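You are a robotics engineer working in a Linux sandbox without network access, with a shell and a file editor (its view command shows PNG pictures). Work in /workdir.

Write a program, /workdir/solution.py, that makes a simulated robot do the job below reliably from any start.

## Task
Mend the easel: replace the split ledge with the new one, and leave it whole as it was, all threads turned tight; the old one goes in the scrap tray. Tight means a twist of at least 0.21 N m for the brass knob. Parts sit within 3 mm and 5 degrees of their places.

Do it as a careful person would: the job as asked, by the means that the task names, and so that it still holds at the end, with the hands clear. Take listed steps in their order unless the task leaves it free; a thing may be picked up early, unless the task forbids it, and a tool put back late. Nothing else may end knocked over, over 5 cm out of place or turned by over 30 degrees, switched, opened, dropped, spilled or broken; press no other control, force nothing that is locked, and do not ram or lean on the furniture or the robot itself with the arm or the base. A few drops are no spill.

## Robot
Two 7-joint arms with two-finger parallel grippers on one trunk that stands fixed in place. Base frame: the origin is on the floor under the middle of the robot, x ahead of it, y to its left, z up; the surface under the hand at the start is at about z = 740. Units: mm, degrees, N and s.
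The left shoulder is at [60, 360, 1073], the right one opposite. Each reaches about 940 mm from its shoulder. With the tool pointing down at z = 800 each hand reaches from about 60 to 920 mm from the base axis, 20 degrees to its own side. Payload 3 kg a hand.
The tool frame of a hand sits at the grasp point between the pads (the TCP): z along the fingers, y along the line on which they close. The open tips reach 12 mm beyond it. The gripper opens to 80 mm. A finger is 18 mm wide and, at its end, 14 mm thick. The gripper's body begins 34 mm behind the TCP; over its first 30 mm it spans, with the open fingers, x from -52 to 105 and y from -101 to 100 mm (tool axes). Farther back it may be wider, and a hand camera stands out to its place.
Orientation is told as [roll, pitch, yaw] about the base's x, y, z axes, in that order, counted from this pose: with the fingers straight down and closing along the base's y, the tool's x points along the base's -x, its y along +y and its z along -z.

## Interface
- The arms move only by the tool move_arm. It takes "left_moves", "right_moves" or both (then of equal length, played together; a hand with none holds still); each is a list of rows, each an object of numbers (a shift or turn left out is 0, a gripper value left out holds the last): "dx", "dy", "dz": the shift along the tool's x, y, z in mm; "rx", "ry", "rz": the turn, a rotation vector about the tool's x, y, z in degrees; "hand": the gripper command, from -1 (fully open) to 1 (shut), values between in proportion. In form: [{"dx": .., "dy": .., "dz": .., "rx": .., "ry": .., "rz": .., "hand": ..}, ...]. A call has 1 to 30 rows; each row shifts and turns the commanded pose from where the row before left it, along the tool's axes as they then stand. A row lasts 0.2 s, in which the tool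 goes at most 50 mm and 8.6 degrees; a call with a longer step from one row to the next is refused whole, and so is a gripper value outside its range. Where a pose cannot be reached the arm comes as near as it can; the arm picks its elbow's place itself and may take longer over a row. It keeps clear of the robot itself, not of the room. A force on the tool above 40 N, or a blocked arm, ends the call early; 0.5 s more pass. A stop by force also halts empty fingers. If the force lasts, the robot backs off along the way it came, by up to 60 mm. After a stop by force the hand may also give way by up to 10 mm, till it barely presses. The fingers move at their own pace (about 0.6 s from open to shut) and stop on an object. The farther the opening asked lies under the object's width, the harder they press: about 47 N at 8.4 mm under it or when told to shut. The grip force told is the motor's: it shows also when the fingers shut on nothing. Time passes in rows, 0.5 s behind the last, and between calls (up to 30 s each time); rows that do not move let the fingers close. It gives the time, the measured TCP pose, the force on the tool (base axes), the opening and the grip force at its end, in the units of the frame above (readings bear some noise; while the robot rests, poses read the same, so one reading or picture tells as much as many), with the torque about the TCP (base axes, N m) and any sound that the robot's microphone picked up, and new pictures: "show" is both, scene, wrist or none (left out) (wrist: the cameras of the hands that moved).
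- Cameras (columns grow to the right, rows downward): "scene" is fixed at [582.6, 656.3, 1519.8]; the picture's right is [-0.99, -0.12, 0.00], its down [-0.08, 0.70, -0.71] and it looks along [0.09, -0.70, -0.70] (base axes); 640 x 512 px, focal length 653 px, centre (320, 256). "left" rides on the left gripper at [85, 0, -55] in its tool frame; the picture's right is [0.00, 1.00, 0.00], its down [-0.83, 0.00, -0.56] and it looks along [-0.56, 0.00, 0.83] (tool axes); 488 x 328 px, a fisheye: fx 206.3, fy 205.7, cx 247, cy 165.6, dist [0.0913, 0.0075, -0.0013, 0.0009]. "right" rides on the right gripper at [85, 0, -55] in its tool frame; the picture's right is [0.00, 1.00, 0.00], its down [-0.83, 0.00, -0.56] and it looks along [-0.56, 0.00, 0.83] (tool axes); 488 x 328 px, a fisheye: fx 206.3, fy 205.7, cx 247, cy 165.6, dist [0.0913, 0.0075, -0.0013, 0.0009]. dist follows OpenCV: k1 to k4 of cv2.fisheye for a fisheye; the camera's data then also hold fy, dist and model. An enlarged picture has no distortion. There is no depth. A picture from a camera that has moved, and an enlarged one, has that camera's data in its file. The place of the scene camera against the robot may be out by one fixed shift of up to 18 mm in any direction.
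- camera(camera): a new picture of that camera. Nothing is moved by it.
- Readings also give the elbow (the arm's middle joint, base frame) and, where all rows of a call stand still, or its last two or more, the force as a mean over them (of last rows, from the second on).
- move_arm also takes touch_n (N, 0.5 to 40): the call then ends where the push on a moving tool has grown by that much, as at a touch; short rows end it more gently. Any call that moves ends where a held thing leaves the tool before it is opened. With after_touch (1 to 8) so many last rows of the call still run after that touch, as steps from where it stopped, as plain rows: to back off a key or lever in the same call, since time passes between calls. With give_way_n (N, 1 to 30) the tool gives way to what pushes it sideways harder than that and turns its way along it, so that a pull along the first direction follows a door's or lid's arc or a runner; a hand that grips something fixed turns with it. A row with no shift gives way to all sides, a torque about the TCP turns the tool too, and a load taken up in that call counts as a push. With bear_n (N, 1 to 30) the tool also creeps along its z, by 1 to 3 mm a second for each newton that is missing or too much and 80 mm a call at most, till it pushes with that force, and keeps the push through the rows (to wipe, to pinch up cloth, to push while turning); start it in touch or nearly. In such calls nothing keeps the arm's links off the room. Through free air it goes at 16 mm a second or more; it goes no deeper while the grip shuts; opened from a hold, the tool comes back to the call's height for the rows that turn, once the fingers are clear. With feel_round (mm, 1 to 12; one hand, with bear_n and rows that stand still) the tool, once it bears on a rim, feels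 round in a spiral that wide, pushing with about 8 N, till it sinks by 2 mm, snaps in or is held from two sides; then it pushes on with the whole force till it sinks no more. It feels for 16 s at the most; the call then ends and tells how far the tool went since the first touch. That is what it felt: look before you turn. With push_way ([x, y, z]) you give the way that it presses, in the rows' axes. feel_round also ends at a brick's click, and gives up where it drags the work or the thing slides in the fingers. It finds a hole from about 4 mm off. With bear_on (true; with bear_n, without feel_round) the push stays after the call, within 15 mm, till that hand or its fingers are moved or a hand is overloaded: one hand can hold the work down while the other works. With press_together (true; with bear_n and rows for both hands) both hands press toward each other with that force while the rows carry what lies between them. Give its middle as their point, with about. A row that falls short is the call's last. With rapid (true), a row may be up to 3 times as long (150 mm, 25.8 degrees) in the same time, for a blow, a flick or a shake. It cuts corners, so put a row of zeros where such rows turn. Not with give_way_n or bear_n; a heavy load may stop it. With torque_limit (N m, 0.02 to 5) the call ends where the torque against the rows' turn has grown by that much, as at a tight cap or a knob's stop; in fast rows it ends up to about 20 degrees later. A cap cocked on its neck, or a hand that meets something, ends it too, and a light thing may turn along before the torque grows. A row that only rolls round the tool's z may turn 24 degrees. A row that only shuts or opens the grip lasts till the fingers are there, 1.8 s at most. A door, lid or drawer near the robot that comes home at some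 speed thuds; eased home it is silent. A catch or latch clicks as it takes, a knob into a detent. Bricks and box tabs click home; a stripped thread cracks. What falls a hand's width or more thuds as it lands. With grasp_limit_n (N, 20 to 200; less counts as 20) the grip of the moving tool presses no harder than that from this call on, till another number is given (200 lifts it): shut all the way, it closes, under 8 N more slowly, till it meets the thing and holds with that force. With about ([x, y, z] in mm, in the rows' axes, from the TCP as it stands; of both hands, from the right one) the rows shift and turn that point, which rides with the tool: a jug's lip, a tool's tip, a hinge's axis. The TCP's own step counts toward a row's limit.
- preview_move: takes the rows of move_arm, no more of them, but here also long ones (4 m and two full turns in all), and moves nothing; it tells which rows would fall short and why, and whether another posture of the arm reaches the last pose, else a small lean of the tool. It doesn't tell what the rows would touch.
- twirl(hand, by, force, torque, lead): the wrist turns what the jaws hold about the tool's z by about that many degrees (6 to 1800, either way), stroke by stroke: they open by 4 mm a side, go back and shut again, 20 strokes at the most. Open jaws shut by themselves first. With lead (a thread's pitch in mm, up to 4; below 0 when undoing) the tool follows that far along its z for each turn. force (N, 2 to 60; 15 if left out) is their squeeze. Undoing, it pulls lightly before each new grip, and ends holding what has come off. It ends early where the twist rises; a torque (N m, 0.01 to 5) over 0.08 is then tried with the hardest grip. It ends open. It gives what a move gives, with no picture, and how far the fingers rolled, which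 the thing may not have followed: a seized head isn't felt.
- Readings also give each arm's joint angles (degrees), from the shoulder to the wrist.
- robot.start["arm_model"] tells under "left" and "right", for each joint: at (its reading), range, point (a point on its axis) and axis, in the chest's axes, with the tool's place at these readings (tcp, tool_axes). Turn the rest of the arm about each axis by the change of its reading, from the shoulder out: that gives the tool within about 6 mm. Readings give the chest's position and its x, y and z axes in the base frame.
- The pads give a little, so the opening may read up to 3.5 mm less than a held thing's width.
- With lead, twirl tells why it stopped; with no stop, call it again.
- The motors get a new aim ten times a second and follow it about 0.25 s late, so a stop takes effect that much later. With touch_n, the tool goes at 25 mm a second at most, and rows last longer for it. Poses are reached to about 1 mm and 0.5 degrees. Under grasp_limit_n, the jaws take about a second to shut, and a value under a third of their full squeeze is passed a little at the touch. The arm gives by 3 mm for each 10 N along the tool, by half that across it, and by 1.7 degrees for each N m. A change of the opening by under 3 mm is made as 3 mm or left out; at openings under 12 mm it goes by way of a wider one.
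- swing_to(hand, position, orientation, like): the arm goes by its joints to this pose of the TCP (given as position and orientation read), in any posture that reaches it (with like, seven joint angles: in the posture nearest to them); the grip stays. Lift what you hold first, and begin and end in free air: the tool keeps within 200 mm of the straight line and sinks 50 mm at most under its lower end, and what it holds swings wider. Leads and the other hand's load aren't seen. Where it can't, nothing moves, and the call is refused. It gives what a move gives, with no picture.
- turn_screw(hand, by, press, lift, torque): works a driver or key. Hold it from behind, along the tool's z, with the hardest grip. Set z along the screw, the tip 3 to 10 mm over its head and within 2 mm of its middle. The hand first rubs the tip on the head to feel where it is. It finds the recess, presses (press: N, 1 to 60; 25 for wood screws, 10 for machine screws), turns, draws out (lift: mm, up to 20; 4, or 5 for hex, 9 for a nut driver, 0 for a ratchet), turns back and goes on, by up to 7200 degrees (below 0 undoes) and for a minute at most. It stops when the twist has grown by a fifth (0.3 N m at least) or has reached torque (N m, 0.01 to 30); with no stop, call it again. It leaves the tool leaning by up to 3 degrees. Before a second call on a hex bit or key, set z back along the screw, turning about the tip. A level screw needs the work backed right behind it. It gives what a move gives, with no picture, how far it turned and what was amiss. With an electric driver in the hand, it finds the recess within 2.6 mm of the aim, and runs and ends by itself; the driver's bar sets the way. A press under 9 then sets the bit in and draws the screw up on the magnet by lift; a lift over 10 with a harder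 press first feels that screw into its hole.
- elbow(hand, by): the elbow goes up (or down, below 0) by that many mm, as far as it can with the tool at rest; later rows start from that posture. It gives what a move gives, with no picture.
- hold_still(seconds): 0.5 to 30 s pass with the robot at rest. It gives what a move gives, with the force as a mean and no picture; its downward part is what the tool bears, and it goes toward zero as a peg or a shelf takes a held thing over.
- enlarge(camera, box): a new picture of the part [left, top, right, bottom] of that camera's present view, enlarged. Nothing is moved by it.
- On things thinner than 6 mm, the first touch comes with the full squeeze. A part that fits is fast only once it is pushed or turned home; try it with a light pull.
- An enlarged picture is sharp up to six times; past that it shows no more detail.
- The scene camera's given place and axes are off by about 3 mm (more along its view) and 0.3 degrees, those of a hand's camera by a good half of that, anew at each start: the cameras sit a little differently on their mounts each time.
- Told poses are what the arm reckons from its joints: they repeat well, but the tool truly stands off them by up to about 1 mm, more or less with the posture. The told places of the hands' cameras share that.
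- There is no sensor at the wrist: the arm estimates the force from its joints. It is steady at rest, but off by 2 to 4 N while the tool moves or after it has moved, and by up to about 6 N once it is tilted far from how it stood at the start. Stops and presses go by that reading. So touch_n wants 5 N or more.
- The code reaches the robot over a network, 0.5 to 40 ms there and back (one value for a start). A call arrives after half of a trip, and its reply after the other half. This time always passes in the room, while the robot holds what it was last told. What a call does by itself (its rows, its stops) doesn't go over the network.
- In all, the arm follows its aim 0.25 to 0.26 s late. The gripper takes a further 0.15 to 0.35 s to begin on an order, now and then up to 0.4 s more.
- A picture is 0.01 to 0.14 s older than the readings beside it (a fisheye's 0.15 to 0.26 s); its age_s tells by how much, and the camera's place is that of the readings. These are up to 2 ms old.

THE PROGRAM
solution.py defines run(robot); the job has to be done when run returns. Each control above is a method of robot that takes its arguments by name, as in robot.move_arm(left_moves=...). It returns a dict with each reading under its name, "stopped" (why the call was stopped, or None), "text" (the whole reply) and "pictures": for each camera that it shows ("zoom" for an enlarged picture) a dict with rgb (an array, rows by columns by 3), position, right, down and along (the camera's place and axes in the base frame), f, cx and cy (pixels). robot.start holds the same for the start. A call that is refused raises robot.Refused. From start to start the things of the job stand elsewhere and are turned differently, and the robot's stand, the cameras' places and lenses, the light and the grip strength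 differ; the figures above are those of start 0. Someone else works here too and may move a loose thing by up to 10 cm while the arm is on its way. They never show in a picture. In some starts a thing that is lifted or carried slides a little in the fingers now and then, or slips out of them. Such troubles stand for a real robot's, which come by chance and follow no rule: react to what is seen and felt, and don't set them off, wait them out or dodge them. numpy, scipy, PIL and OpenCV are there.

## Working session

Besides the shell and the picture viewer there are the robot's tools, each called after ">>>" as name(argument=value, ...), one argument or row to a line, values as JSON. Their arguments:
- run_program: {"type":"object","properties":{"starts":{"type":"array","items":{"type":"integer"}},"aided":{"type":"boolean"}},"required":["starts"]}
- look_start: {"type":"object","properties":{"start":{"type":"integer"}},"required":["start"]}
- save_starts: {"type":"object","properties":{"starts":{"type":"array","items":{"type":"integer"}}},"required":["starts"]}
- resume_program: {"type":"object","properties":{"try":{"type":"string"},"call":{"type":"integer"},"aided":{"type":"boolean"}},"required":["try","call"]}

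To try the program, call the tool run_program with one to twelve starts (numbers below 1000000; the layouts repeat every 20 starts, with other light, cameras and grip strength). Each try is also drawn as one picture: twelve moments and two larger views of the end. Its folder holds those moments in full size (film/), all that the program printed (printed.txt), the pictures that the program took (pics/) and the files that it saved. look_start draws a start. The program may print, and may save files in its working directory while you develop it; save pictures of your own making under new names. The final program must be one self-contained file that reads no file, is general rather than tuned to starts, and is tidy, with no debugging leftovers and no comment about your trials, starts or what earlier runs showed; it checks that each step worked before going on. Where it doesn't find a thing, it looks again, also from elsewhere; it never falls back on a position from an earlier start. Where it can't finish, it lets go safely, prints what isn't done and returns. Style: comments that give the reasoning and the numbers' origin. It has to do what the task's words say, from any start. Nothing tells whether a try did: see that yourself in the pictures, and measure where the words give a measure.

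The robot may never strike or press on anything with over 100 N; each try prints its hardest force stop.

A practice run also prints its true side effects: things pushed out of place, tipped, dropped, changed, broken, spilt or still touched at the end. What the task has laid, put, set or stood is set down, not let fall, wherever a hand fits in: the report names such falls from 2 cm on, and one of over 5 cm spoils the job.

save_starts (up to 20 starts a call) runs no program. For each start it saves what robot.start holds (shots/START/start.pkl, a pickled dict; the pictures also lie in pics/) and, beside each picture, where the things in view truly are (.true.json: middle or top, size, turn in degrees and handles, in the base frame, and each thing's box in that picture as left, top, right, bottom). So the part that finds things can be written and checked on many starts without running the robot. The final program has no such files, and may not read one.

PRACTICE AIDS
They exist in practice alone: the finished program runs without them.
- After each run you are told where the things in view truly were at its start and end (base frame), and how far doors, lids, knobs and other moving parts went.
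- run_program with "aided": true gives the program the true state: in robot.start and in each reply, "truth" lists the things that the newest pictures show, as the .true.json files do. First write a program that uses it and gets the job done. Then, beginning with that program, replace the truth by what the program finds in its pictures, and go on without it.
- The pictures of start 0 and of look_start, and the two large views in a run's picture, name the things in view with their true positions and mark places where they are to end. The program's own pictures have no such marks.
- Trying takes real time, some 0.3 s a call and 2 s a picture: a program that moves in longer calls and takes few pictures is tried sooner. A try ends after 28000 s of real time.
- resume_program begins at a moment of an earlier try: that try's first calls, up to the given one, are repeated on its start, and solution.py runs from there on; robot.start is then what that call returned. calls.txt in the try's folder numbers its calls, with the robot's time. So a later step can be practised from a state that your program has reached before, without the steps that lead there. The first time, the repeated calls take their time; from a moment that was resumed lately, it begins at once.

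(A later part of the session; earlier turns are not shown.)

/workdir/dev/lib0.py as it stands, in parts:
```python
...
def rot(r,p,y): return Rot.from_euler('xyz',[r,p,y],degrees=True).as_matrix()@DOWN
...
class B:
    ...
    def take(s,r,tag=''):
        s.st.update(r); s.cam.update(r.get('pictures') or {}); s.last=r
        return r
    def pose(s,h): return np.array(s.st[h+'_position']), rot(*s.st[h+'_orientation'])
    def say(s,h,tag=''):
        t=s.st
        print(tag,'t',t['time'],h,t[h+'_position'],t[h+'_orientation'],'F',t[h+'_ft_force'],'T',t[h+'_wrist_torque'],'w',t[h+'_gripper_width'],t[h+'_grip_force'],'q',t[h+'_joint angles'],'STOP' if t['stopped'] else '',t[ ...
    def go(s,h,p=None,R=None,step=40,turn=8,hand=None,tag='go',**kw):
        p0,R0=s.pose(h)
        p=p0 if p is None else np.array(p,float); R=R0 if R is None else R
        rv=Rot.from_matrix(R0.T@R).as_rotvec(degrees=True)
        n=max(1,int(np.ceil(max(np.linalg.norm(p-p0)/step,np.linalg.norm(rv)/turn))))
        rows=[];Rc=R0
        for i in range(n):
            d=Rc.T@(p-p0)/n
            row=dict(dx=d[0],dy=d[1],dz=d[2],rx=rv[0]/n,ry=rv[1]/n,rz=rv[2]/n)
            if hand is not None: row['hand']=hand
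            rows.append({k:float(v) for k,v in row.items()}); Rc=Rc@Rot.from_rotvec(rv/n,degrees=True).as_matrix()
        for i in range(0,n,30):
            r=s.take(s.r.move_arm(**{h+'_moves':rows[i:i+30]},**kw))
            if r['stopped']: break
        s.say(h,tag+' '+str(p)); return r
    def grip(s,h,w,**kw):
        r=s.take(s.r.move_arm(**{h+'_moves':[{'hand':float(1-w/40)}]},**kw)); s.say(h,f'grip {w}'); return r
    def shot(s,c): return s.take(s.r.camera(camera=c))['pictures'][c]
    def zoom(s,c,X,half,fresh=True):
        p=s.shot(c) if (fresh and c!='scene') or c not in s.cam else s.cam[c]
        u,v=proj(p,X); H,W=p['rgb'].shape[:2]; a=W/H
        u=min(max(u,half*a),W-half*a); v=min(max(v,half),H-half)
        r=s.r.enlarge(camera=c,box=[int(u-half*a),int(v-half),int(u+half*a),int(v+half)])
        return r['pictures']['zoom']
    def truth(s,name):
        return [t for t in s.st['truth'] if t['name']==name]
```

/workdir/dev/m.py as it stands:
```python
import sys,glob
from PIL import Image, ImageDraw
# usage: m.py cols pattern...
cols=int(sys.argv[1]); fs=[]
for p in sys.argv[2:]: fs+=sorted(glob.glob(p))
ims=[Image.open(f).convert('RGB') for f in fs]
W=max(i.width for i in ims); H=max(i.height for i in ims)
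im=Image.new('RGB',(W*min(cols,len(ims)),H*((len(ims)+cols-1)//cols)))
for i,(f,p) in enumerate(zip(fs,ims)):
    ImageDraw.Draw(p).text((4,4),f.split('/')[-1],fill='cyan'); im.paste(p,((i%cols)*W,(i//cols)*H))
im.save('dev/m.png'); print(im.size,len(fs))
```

```bash
cd /workdir; grep -n ' 20[2-5]\.[0-9] s' runs/005_start8/calls.txt; python3 - <<'EOF'
import re
s=open('dev/lib0.py').read()
s=s.replace("""        print(tag,'t',t['time'],h,t[h+'_position'],t[h+'_orientation'],'F',t[h+'_ft_force'],'T',t[h+'_wrist_torque'],'w',t[h+'_gripper_width'],t[h+'_grip_force'],'q',t[h+'_joint angles'],'STOP' if t['stopped'] else '',t['stopped'] or '')""",
"""        ex=[l for l in t['text'].split('\\n') if not l.startswith(('left_','right_','chest','time','stop','left joints','right joints','hardest','fingers r','strokes'))]
        print(tag,'|',t['time'],h[0],t[h+'_position'],t[h+'_orientation'],'F',t[h+'_ft_force'],'Tz',t[h+'_wrist_torque'][2],'w',t[h+'_gripper_width'],t[h+'_grip_force'],('STOP '+t['stopped'][8:90]) if t['stopped'] else '',ex or '')""")
s=s.replace("s.say(h,tag+' '+str(p)); return r","(r['stopped'] or kw or tag!='go') and s.say(h,tag+' '+str(p)); return r")
open('dev/lib0.py','w').write(s)
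EOF
cat > dev/e5.py <<'EOF'
def run(robot):
    b=B(robot); T0=time.time()
    E=np.array([672,36,0.])
    Y={'left':rot(0,0,-90),'right':rot(0,0,90)}
    def tr(*ns):
        b.shot('scene'); print('   truth',[(t['name'],t['centre'],t['yaw'],t['tilt']) for n in ns for t in b.truth(n)])
    def look(h,X,half=80): b.zoom(h,X,half)
    RX=lambda a: Rot.from_euler('x',a,degrees=True).as_matrix()
    b.go('right',E+[-100,-230,930],Y['right'])
    h='left'
    for name,off,z,w,P,zb in (('crown bar',0,932,24,[-175,190],921),('canvas holder',-11,899,48,[-90,350],882)):
        g=E+[off,0,z]
        b.go(h,E+[off,0,1000],Y[h],hand=1-(w+24)/40); look(h,E+[0,0,920])
        b.go(h,g+[0,0,25]); b.go(h,g,touch_n=10); b.grip(h,w-9); look(h,g,110)
        b.go(h,E+[off,0,z+(955-zb)],step=12,tag='lift'); look(h,E+[0,0,950],110); b.zoom('scene',E+[0,0,930],60); tr(name,'easel foot')
        if name=='canvas holder':
            b.go(h,E+[-100,60,1080]); b.go(h,E+[-100,20,1080],RX(-65)@Y[h])
            b.go('right',E+[-100,-215,980],RX(60)@Y['right']); look('right',E+[-100,20,1080],50)
            p,R=b.pose(h); b.go(h,p,R@Rot.from_euler('z',-70,degrees=True).as_matrix()); look('right',E+[-100,20,1080],50)
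            b.go('right',E+[-100,-230,930],Y['right']); b.go(h,E+[-100,100,1080],Y[h])
        P=E+np.array(P+[0])
        b.go(h,P+[0,0,1000]); b.go(h,P+[0,0,749+z-zb+12]); b.go(h,P+[0,0,749+z-zb-8],touch_n=6)
        b.grip(h,w+24); b.go(h,P+[0,0,860]); look(h,P+[0,0,760]); tr(name); b.go(h,P+[0,0,1000])
    g=E+[-19,0,882]
    b.go(h,E+[-19,0,1000],Y[h],hand=0.0); look(h,E+[0,0,900])
    b.go(h,g+[0,0,50]); b.go(h,g,touch_n=10); b.grip(h,8); look(h,g,110); b.zoom('scene',E+[0,0,900],90)
    b.go(h,g+[0,0,20],step=8,tag='lift'); look(h,g+[0,0,-20],110); tr('little canvas','easel foot')
    P=E+[-160,30,0]
    b.go(h,P+[0,0,902]); b.go(h,P+[0,0,842]); b.go(h,P+[0,0,822],touch_n=6); b.grip(h,45); b.go(h,P+[0,0,930]); look(h,P+[0,0,820]); tr('little canvas')
    b.go(h,P+[0,0,1000]); b.go(h,E+[-20,0,1000]); look(h,E+[0,0,860]); look(h,E+[0,0,800],45)
    b.go(h,E+[-20,0,1000]); b.go(h,E+[-20,250,1000])
    b.zoom('scene',E+[0,0,800],55); b.zoom('scene',E+[0,0,900],50)
    h='right'
    b.go(h,E+[-100,-150,1000]); b.go(h,E+[-21,0,1000],Y[h],hand=1-50/40); look(h,E+[0,0,860])
    b.go(h,E+[-21,0,812],touch_n=6); b.zoom('scene',E+[0,0,850],100); look(h,E+[0,0,800],110); tr('easel foot','split ledge')
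EOF
cat dev/lib0.py dev/e5.py > solution.py
```

```text
48:48 202.1 s move_arm
49:49 203.3 s move_arm
50:50 203.3 s camera
51:51 203.3 s enlarge
52:52 203.4 s camera
53:53 204.9 s move_arm
```

>>> resume_program(
  try="005_start8",
  call=53,
  aided=true,
)

```text
start 8: the program ran to its end; ended at 284 s after 96 calls; force stops 0; side effects: easel foot is still touched; picture: runs/008_start8/film.png
truly, at the start (base frame, mm): new ledge middle [703.0, 201.0, 760.0], turned -170.0 degrees; little canvas middle [653.0, 35.0, 844.0], turned -90.0 degrees; canvas holder middle [661.0, 35.0, 892.0], turned -90.0 degrees; crown bar middle [672.0, 35.0, 927.0], turned -90.0 degrees; brass knob middle [672.0, 90.0, 945.0], turned -90.0 degrees; brass knob middle [672.0, -20.0, 945.0], turned -90.0 degrees; split ledge middle [661.0, 35.0, 796.0], turned -90.0 degrees; easel scrap top [567.0, -200.0, 753.0], turned -90.0 degrees
truly, at the end (base frame, mm): new ledge middle [703.0, 201.0, 760.0], turned -170.0 degrees; little canvas middle [512.0, 65.0, 794.0], turned -90.0 degrees; canvas holder middle [584.0, 386.0, 756.0], turned -90.0 degrees; crown bar middle [497.0, 225.0, 755.0], turned -90.0 degrees; brass knob middle [522.0, 365.0, 761.0], turned 60.0 degrees; brass knob middle [492.0, -45.0, 761.0], turned -115.0 degrees; split ledge middle [661.0, 36.0, 796.0], turned -90.0 degrees; easel scrap top [567.0, -200.0, 753.0], turned -90.0 degrees; easel foot middle [667.0, 36.0, 845.0], turned -90.0 degrees; repair job board middle [627.0, 35.0, 744.0], turned -90.0 degrees; scrap tray middle [567.0, -200.0, 763.0], turned -90.0 degrees; leaflet middle [945.0, 100.0, 873.0], turned -90.0 degrees; shirt tray middle [922.0, 555.0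, 785.0], turned -90.0 degrees
[-1.1, 0.4, 0.5] Tz -0.05 w 23.1 39.1  
lift [672.  36. 966.] | 214.3 l [671.7, 35.9, 966.3] [-0.2, -0.1, -89.7] F [0.3, 0.5, -0.9] Tz -0.23 w 23.1 38.8  
   truth [('crown bar', [672.0, 35.0, 962.0], -90.0, 0), ('easel foot', [667.0, 36.0, 845.0], -90.0, 0)]
go [497. 226. 752.] | 221.1 l [498.2, 226.5, 761.5] [0.1, 0.0, -89.7] F [-1.3, 0.5, 1.4] Tz -0.08 w 23.1 39.1 STOP in row 1 (left hand): the force on the tool changed by as much as was asked; the c 
grip 48 | 222.2 l [497.3, 225.6, 761.4] [0.0, 0.0, -89.7] F [-0.9, -0.7, 0.9] Tz -0.04 w 48.2 0.1  
   truth [('crown bar', [497.0, 225.0, 755.0], -90.0, 0)]
go [661.  36. 899.] | 229.3 l [660.9, 35.8, 898.9] [0.0, 0.0, -90.2] F [-1.2, 1.0, 1.3] Tz -0.12 w 72.2 0.0  
grip 39 | 230.4 l [661.0, 35.9, 898.8] [0.1, 0.0, -90.2] F [-1.2, 0.7, 1.2] Tz -0.12 w 47.5 39.1  
lift [661.  36. 972.] | 232.4 l [660.8, 36.2, 972.3] [0.0, 0.0, -90.3] F [-1.1, 0.7, -1.0] Tz -0.19 w 47.5 38.5  
   truth [('canvas holder', [661.0, 36.0, 966.0], -90.0, 0), ('easel foot', [667.0, 36.0, 845.0], -90.0, 0)]
go [582. 386. 758.] | 251.2 l [582.1, 386.2, 765.7] [-0.2, -0.1, -90.2] F [-1.9, 0.5, 0.5] Tz 0.01 w 47.5 38.9 STOP in row 1 (left hand): the force on the tool changed by as much as was asked; the c 
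grip 72 | 252.3 l [582.0, 386.2, 765.7] [-0.2, -0.1, -90.2] F [-2.0, 0.2, 0.6] Tz 0.0 w 71.5 0.1  
   truth [('canvas holder', [584.0, 386.0, 756.0], -90.0, 9)]
go [653.  36. 882.] | 260.8 l [653.0, 36.0, 881.7] [0.0, 0.1, -90.0] F [-1.8, 0.7, 0.6] Tz -0.01 w 39.6 0.0  
grip 8 | 261.9 l [653.1, 35.9, 881.8] [0.1, 0.1, -90.0] F [-1.4, 0.5, 0.8] Tz -0.01 w 15.6 40.9  
lift [653.  36. 902.] | 263.1 l [652.9, 36.5, 902.0] [0.1, 0.1, -90.0] F [-0.6, 0.6, 0.5] Tz -0.1 w 15.6 39.5  
   truth [('little canvas', [653.0, 36.0, 864.0], -90.0, 0), ('easel foot', [667.0, 36.0, 845.0], -90.0, 0)]
go [512.  66. 822.] | 267.0 l [512.2, 65.5, 831.7] [0.1, 0.1, -90.0] F [-1.9, 0.1, 1.7] Tz -0.03 w 15.6 40.7 STOP in row 1 (left hand): the force on the tool changed by as much as was asked; the c 
grip 45 | 268.4 l [512.1, 65.5, 831.6] [0.1, 0.1, -90.0] F [-1.8, 0.2, 1.3] Tz -0.01 w 44.7 0.0  
   truth [('little canvas', [512.0, 65.0, 794.0], -90.0, 0)]
go [651.  36. 812.] | 283.4 r [650.9, 36.6, 875.3] [-0.1, 0.0, 90.1] F [-0.7, -0.6, 0.3] Tz 0.12 w 49.7 0.1 STOP in row 4 (right hand): the force on the tool changed by as much as was asked; the  
   truth [('easel foot', [667.0, 36.0, 845.0], -90.0, 0), ('split ledge', [661.0, 36.0, 796.0], -90.0, 0)]
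```

```bash
cd /workdir; d=$(ls -d runs/*_start8 | tail -1); cut -c1-260 $d/printed.txt; ls $d/pics/*zoom.png | xargs -n1 basename | tr '\n' ' '
```

```text
go [672.  36. 932.] | 212.0 l [672.3, 36.3, 931.5] [-0.2, -0.1, -90.2] F [-1.3, -0.1, 1.0] Tz -0.04 w 46.9 0.0  
grip 15 | 213.1 l [672.3, 36.4, 931.4] [-0.2, -0.1, -89.7] F [-1.1, 0.4, 0.5] Tz -0.05 w 23.1 39.1  
lift [672.  36. 966.] | 214.3 l [671.7, 35.9, 966.3] [-0.2, -0.1, -89.7] F [0.3, 0.5, -0.9] Tz -0.23 w 23.1 38.8  
   truth [('crown bar', [672.0, 35.0, 962.0], -90.0, 0), ('easel foot', [667.0, 36.0, 845.0], -90.0, 0)]
go [497. 226. 752.] | 221.1 l [498.2, 226.5, 761.5] [0.1, 0.0, -89.7] F [-1.3, 0.5, 1.4] Tz -0.08 w 23.1 39.1 STOP in row 1 (left hand): the force on the tool changed by as much as was asked; the c 
grip 48 | 222.2 l [497.3, 225.6, 761.4] [0.0, 0.0, -89.7] F [-0.9, -0.7, 0.9] Tz -0.04 w 48.2 0.1  
   truth [('crown bar', [497.0, 225.0, 755.0], -90.0, 0)]
go [661.  36. 899.] | 229.3 l [660.9, 35.8, 898.9] [0.0, 0.0, -90.2] F [-1.2, 1.0, 1.3] Tz -0.12 w 72.2 0.0  
grip 39 | 230.4 l [661.0, 35.9, 898.8] [0.1, 0.0, -90.2] F [-1.2, 0.7, 1.2] Tz -0.12 w 47.5 39.1  
lift [661.  36. 972.] | 232.4 l [660.8, 36.2, 972.3] [0.0, 0.0, -90.3] F [-1.1, 0.7, -1.0] Tz -0.19 w 47.5 38.5  
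   truth [('canvas holder', [661.0, 36.0, 966.0], -90.0, 0), ('easel foot', [667.0, 36.0, 845.0], -90.0, 0)]
go [582. 386. 758.] | 251.2 l [582.1, 386.2, 765.7] [-0.2, -0.1, -90.2] F [-1.9, 0.5, 0.5] Tz 0.01 w 47.5 38.9 STOP in row 1 (left hand): the force on the tool changed by as much as was asked; the c 
grip 72 | 252.3 l [582.0, 386.2, 765.7] [-0.2, -0.1, -90.2] F [-2.0, 0.2, 0.6] Tz 0.0 w 71.5 0.1  
   truth [('canvas holder', [584.0, 386.0, 756.0], -90.0, 9)]
go [653.  36. 882.] | 260.8 l [653.0, 36.0, 881.7] [0.0, 0.1, -90.0] F [-1.8, 0.7, 0.6] Tz -0.01 w 39.6 0.0  
grip 8 | 261.9 l [653.1, 35.9, 881.8] [0.1, 0.1, -90.0] F [-1.4, 0.5, 0.8] Tz -0.01 w 15.6 40.9  
lift [653.  36. 902.] | 263.1 l [652.9, 36.5, 902.0] [0.1, 0.1, -90.0] F [-0.6, 0.6, 0.5] Tz -0.1 w 15.6 39.5  
   truth [('little canvas', [653.0, 36.0, 864.0], -90.0, 0), ('easel foot', [667.0, 36.0, 845.0], -90.0, 0)]
go [512.  66. 822.] | 267.0 l [512.2, 65.5, 831.7] [0.1, 0.1, -90.0] F [-1.9, 0.1, 1.7] Tz -0.03 w 15.6 40.7 STOP in row 1 (left hand): the force on the tool changed by as much as was asked; the c 
grip 45 | 268.4 l [512.1, 65.5, 831.6] [0.1, 0.1, -90.0] F [-1.8, 0.2, 1.3] Tz -0.01 w 44.7 0.0  
   truth [('little canvas', [512.0, 65.0, 794.0], -90.0, 0)]
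go [651.  36. 812.] | 283.4 r [650.9, 36.6, 875.3] [-0.1, 0.0, 90.1] F [-0.7, -0.6, 0.3] Tz 0.12 w 49.7 0.1 STOP in row 4 (right hand): the force on the tool changed by as much as was asked; the  
   truth [('easel foot', [667.0, 36.0, 845.0], -90.0, 0), ('split ledge', [661.0, 36.0, 796.0], -90.0, 0)]
075_zoom.png 080_zoom.png 083_zoom.png 085_zoom.png 093_zoom.png 098_zoom.png 103_zoom.png 106_zoom.png 107_zoom.png 113_zoom.png 116_zoom.png 126_zoom.png 131_zoom.png 136_zoom.png 137_zoom.png 140_zoom.png 148_zoom.png 153_zoom.png 155_zoom.png 158_zoom.png 159_zoom.png 163_zoom.png 165_zoom.png 167_zoom.png 
```

```bash
cd /workdir; d=runs/008_start8/pics; python3 dev/m.py 3 $d/113_zoom.png $d/116_zoom.png $d/126_zoom.png $d/158_zoom.png $d/159_zoom.png $d/165_zoom.png
```

```text
(1920, 1024) 6
```

View /workdir/dev/m.png

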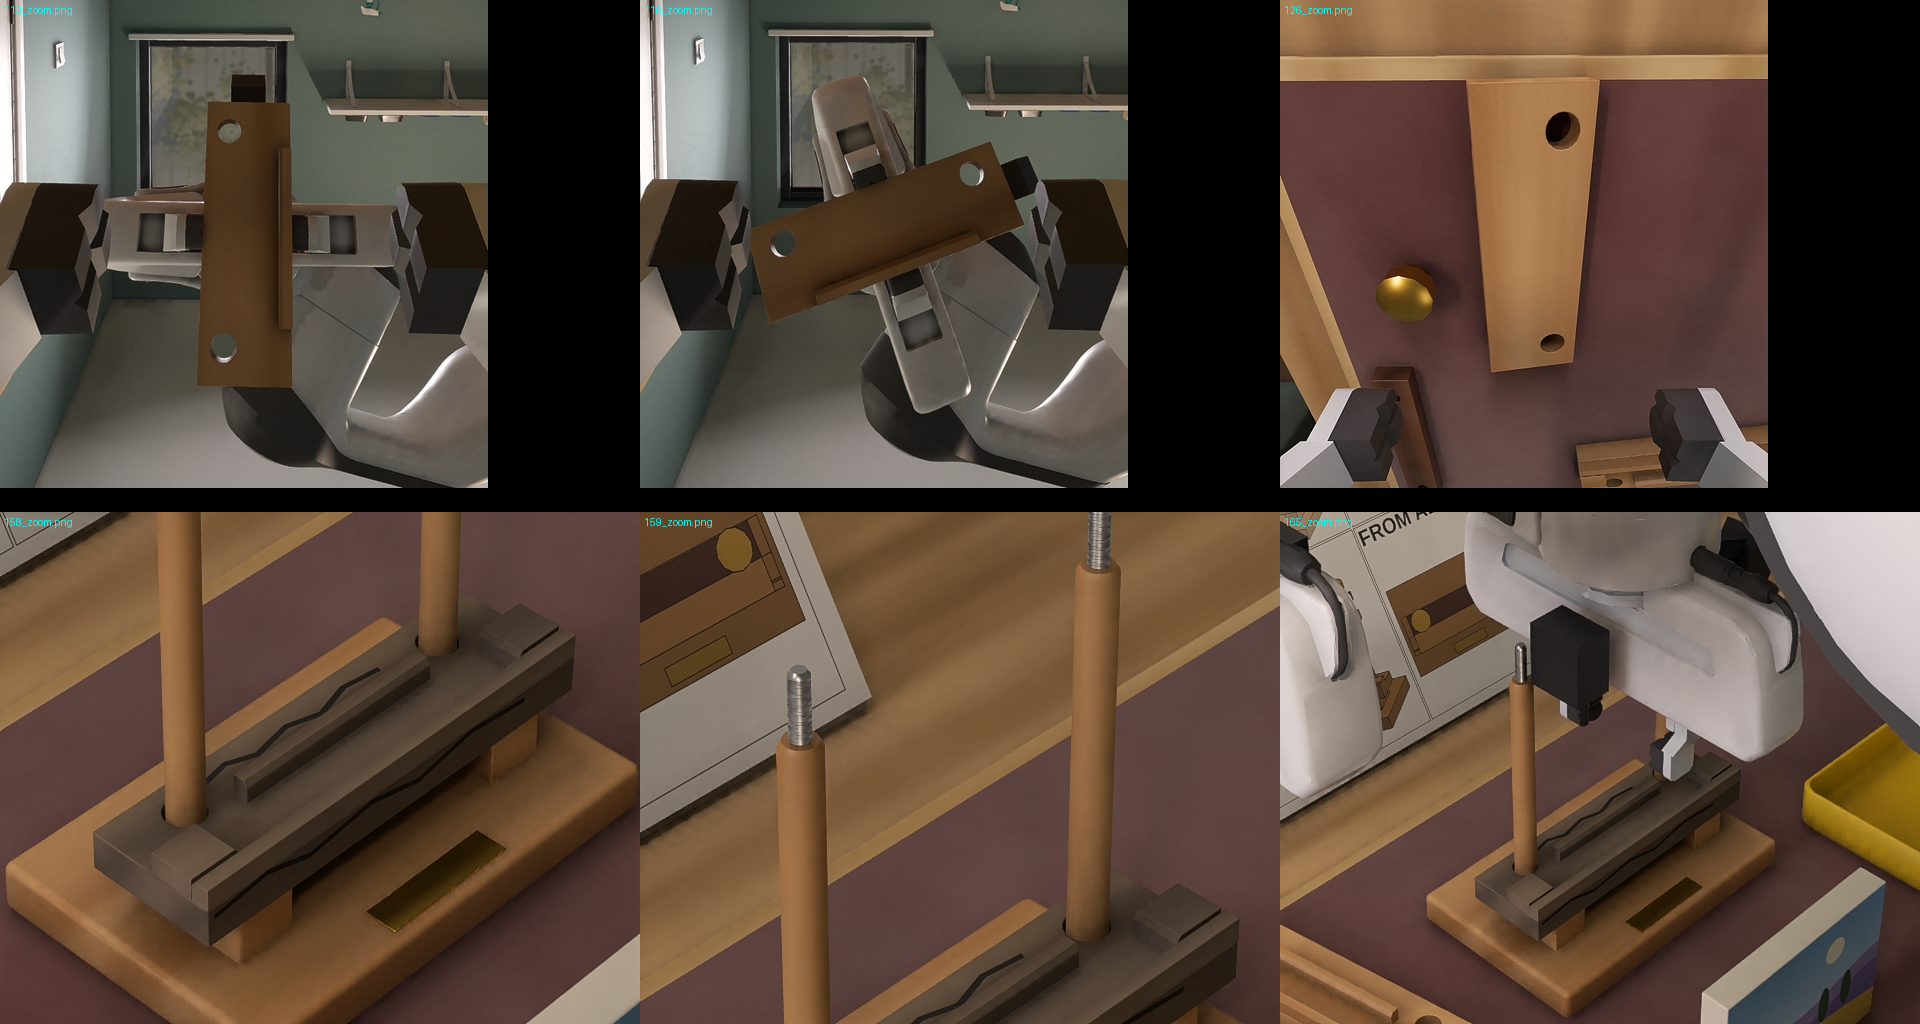

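```bash
cd /workdir; tail -8 runs/008_start8/calls.txt; cat > dev/e6.py <<'EOF'
def run(robot):
    b=B(robot); T0=time.time()
    E=np.array([672,36,0.])
    Y={'left':rot(0,0,-90),'right':rot(0,0,90)}
    def tr(*ns):
        b.shot('scene'); print('   truth',[(t['name'],t['centre'],t['yaw'],t['tilt']) for n in ns for t in b.truth(n)])
    def look(h,X,half=80): b.zoom(h,X,half)
    h='right'
    def mv(rows,tag,**kw):
        r=b.take(robot.move_arm(**{h+'_moves':rows},**kw)); b.say(h,tag); return r
    mv([{'dz':-45}]*2,'up90')
    b.take(robot.hold_still(seconds=1)); b.say(h,'still')
    mv([{}],'zero'); mv([{'dx':45}]*3,'x135'); mv([{}],'zero'); mv([{}]*3,'zero'); mv([{'dx':-45}]*3+[{}]*2,'back'); mv([{}],'zero')
    for i in range(4): mv([{'dy':.3},{}],'y.3')
    for i in range(2): mv([{'dy':-.6},{}],'y-.6')
    b.go(h,E+[-21,-8,960],Y[h],hand=1-46/40); b.go(h,E+[-21,-8,960],Y[h],tag='again')
    b.go(h,E+[-21,-8,809],touch_n=6); b.zoom('scene',E+[0,0,880],80); look(h,E+[0,0,800],110); tr('easel foot','split ledge')
    if b.pose(h)[0][2]<814:
        b.go(h,E+[-21,-8,812],tag='up'); b.grip(h,19); look(h,E+[0,0,800],110); b.zoom('scene',E+[0,0,800],55)
        p,R=b.pose(h)
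        b.go(h,p+[0,0,60],step=10,tag='lift'); tr('easel foot','split ledge'); b.zoom('scene',E+[0,0,860],55)
        b.go(h,p+[0,0,170],step=10,tag='lift'); tr('easel foot','split ledge'); look(h,p+[0,0,160],110); b.zoom('scene',E+[0,0,950],55)
EOF
cat dev/lib0.py dev/e6.py > solution.py
```

```text
142 277.4 s move_arm
143 277.4 s camera
144 277.5 s enlarge
145 283.4 s move_arm
146 283.4 s enlarge
147 283.5 s camera
148 283.5 s enlarge
149 283.6 s camera
```

>>> resume_program(
  try="008_start8",
  call=145,
  aided=true,
)

```text
start 8: the program ran to its end; ended at 313 s after 35 calls; force stops 0; side effects: easel split is still touched; picture: runs/009_start8/film.png
truly, at the start (base frame, mm): new ledge middle [703.0, 201.0, 760.0], turned -170.0 degrees; little canvas middle [653.0, 35.0, 844.0], turned -90.0 degrees; canvas holder middle [661.0, 35.0, 892.0], turned -90.0 degrees; crown bar middle [672.0, 35.0, 927.0], turned -90.0 degrees; brass knob middle [672.0, 90.0, 945.0], turned -90.0 degrees; brass knob middle [672.0, -20.0, 945.0], turned -90.0 degrees; split ledge middle [661.0, 35.0, 796.0], turned -90.0 degrees; easel scrap top [567.0, -200.0, 753.0], turned -90.0 degrees
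truly, at the end (base frame, mm): new ledge middle [703.0, 201.0, 760.0], turned -170.0 degrees; little canvas middle [512.0, 65.0, 794.0], turned -90.0 degrees; canvas holder middle [584.0, 386.0, 756.0], turned -90.0 degrees; crown bar middle [497.0, 225.0, 755.0], turned -90.0 degrees; brass knob middle [522.0, 365.0, 761.0], turned 60.0 degrees; brass knob middle [492.0, -45.0, 761.0], turned -115.0 degrees; split ledge middle [659.0, 35.0, 966.0], turned -90.0 degrees; easel scrap top [567.0, -200.0, 753.0], turned -90.0 degrees; easel foot middle [666.0, 36.0, 845.0], turned -90.0 degrees; repair job board middle [627.0, 35.0, 744.0], turned -90.0 degrees; scrap tray middle [567.0, -200.0, 763.0], turned -90.0 degrees; leaflet middle [945.0, 100.0, 873.0], turned -90.0 degrees; yellow shirt middle [924.0, 559.0, 776.0], its own corners (two of the hem, then the upper outer ends) [[819.0, 544.0, 746.0], [908.0, 519.0, 746.0], [993.0, 498.0, 752.0], [853.0, 615.0, 745.0]], the middle of its top edge [1025.0, 609.0, 752.0], 21% lying open; shirt tray middle [922.0, 555.0, 785.0], turned -90.0 degrees
up90 | 284.3 r [650.7, 36.0, 965.0] [0.0, 0.0, 90.0] F [-0.4, -0.3, -0.9] Tz -0.05 w 49.7 0.0  
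still | 285.9 r [650.9, 35.9, 965.4] [0.0, 0.1, 90.0] F [-0.7, 0.0, -0.4] Tz -0.06 w 49.7 0.1  
zero | 286.6 r [650.9, 35.9, 965.4] [0.0, 0.1, 90.0] F [-0.6, 0.0, -0.5] Tz -0.06 w 49.7 0.1  
x135 | 287.7 r [650.9, -98.1, 964.7] [-0.1, -0.1, 90.1] F [-0.5, 0.3, 1.3] Tz -0.03 w 49.7 0.0  
zero | 288.4 r [650.9, -98.4, 964.7] [0.0, 0.1, 90.0] F [-0.4, -0.3, 1.2] Tz 0.09 w 49.7 0.0  
zero | 289.6 r [650.9, -98.3, 964.7] [0.0, 0.1, 90.0] F [-0.5, -0.3, 1.1] Tz 0.09 w 49.7 0.1  
back | 291.1 r [650.8, 36.4, 965.4] [0.0, 0.1, 90.0] F [-0.7, 0.6, -0.2] Tz -0.09 w 49.7 0.1  
zero | 291.8 r [650.9, 36.2, 965.5] [0.0, 0.0, 90.0] F [-0.4, 0.5, -0.1] Tz -0.09 w 49.7 0.0  
y.3 | 292.8 r [650.9, 36.2, 965.5] [0.0, 0.1, 90.0] F [-0.7, 0.5, -0.2] Tz -0.09 w 49.7 0.1  
y.3 | 293.7 r [650.8, 36.2, 965.5] [0.0, 0.1, 90.0] F [-0.7, 0.4, 0.0] Tz -0.09 w 49.7 0.0  
y.3 | 294.6 r [650.9, 36.2, 965.5] [0.0, 0.1, 90.0] F [-0.6, 0.5, -0.1] Tz -0.09 w 49.7 0.0  
y.3 | 295.6 r [649.9, 36.5, 965.2] [0.0, 0.1, 90.0] F [0.0, -0.5, 0.1] Tz 0.1 w 49.7 0.2  
y-.6 | 296.5 r [649.9, 36.5, 965.3] [0.0, 0.1, 90.0] F [0.0, -0.4, 0.0] Tz 0.11 w 49.7 0.1  
y-.6 | 297.4 r [651.1, 36.5, 965.4] [0.0, 0.1, 90.0] F [-0.3, 0.0, 0.4] Tz 0.04 w 49.7 0.0  
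again [651.  28. 960.] | 299.4 r [651.0, 27.3, 960.0] [0.0, 0.1, 90.0] F [0.4, 0.3, 0.4] Tz 0.0 w 45.8 0.1  
go [651.  28. 809.] | 306.3 r [651.9, 29.4, 811.5] [-0.1, -0.1, 90.0] F [-0.3, 0.8, 0.4] Tz -0.06 w 45.8 0.0 STOP in row 4 (right hand): the force on the tool changed by as much as was asked; the  
   truth [('easel foot', [667.0, 36.0, 845.0], -90.0, 0), ('split ledge', [661.0, 36.0, 796.0], -90.0, 0)]
up [651.  28. 812.] | 307.3 r [650.3, 27.8, 811.3] [-0.1, -0.1, 90.0] F [-0.5, 0.3, 0.4] Tz 0.04 w 45.8 0.1  
grip 19 | 308.4 r [650.8, 27.6, 811.7] [-0.1, -0.1, 89.9] F [0.4, -0.2, 1.3] Tz -0.04 w 29.3 47.1  
lift [650.8  27.6 871.7] | 310.3 r [650.7, 27.9, 871.4] [-0.1, -0.2, 89.9] F [2.2, 0.3, -1.4] Tz -0.07 w 29.3 46.3  
   truth [('easel foot', [667.0, 36.0, 845.0], -90.0, 0), ('split ledge', [660.0, 36.0, 856.0], -90.0, 0)]
lift [650.8  27.6 981.7] | 313.3 r [650.6, 27.2, 981.7] [0.0, -0.1, 89.9] F [0.4, 0.0, -0.8] Tz 0.09 w 29.3 47.0  
   truth [('easel foot', [666.0, 36.0, 845.0], -90.0, 0), ('split ledge', [659.0, 35.0, 966.0], -90.0, 0)]
```

```bash
cd /workdir; d=$(ls -d runs/*_start8 | tail -1); head -12 $d/printed.txt | cut -c1-130; python3 dev/m.py 3 "$d/pics/*zoom.png"
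```

```text
up90 | 284.3 r [650.7, 36.0, 965.0] [0.0, 0.0, 90.0] F [-0.4, -0.3, -0.9] Tz -0.05 w 49.7 0.0  
still | 285.9 r [650.9, 35.9, 965.4] [0.0, 0.1, 90.0] F [-0.7, 0.0, -0.4] Tz -0.06 w 49.7 0.1  
zero | 286.6 r [650.9, 35.9, 965.4] [0.0, 0.1, 90.0] F [-0.6, 0.0, -0.5] Tz -0.06 w 49.7 0.1  
x135 | 287.7 r [650.9, -98.1, 964.7] [-0.1, -0.1, 90.1] F [-0.5, 0.3, 1.3] Tz -0.03 w 49.7 0.0  
zero | 288.4 r [650.9, -98.4, 964.7] [0.0, 0.1, 90.0] F [-0.4, -0.3, 1.2] Tz 0.09 w 49.7 0.0  
zero | 289.6 r [650.9, -98.3, 964.7] [0.0, 0.1, 90.0] F [-0.5, -0.3, 1.1] Tz 0.09 w 49.7 0.1  
back | 291.1 r [650.8, 36.4, 965.4] [0.0, 0.1, 90.0] F [-0.7, 0.6, -0.2] Tz -0.09 w 49.7 0.1  
zero | 291.8 r [650.9, 36.2, 965.5] [0.0, 0.0, 90.0] F [-0.4, 0.5, -0.1] Tz -0.09 w 49.7 0.0  
y.3 | 292.8 r [650.9, 36.2, 965.5] [0.0, 0.1, 90.0] F [-0.7, 0.5, -0.2] Tz -0.09 w 49.7 0.1  
y.3 | 293.7 r [650.8, 36.2, 965.5] [0.0, 0.1, 90.0] F [-0.7, 0.4, 0.0] Tz -0.09 w 49.7 0.0  
y.3 | 294.6 r [650.9, 36.2, 965.5] [0.0, 0.1, 90.0] F [-0.6, 0.5, -0.1] Tz -0.09 w 49.7 0.0  
y.3 | 295.6 r [649.9, 36.5, 965.2] [0.0, 0.1, 90.0] F [0.0, -0.5, 0.1] Tz 0.1 w 49.7 0.2  
(1920, 1536) 7
```

```bash
cd /workdir; d=runs/009_start8/pics; ls $d/*zoom.png | xargs -n1 basename | tr '\n' ' '; fs=($(ls $d/*zoom.png)); python3 dev/m.py 3 ${fs[0]} ${fs[3]} ${fs[6]} ${fs[2]} ${fs[5]} runs/008_start8/pics/153_zoom.png
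```

```text
190_zoom.png 192_zoom.png 197_zoom.png 198_zoom.png 201_zoom.png 205_zoom.png 206_zoom.png (1920, 1024) 6
```

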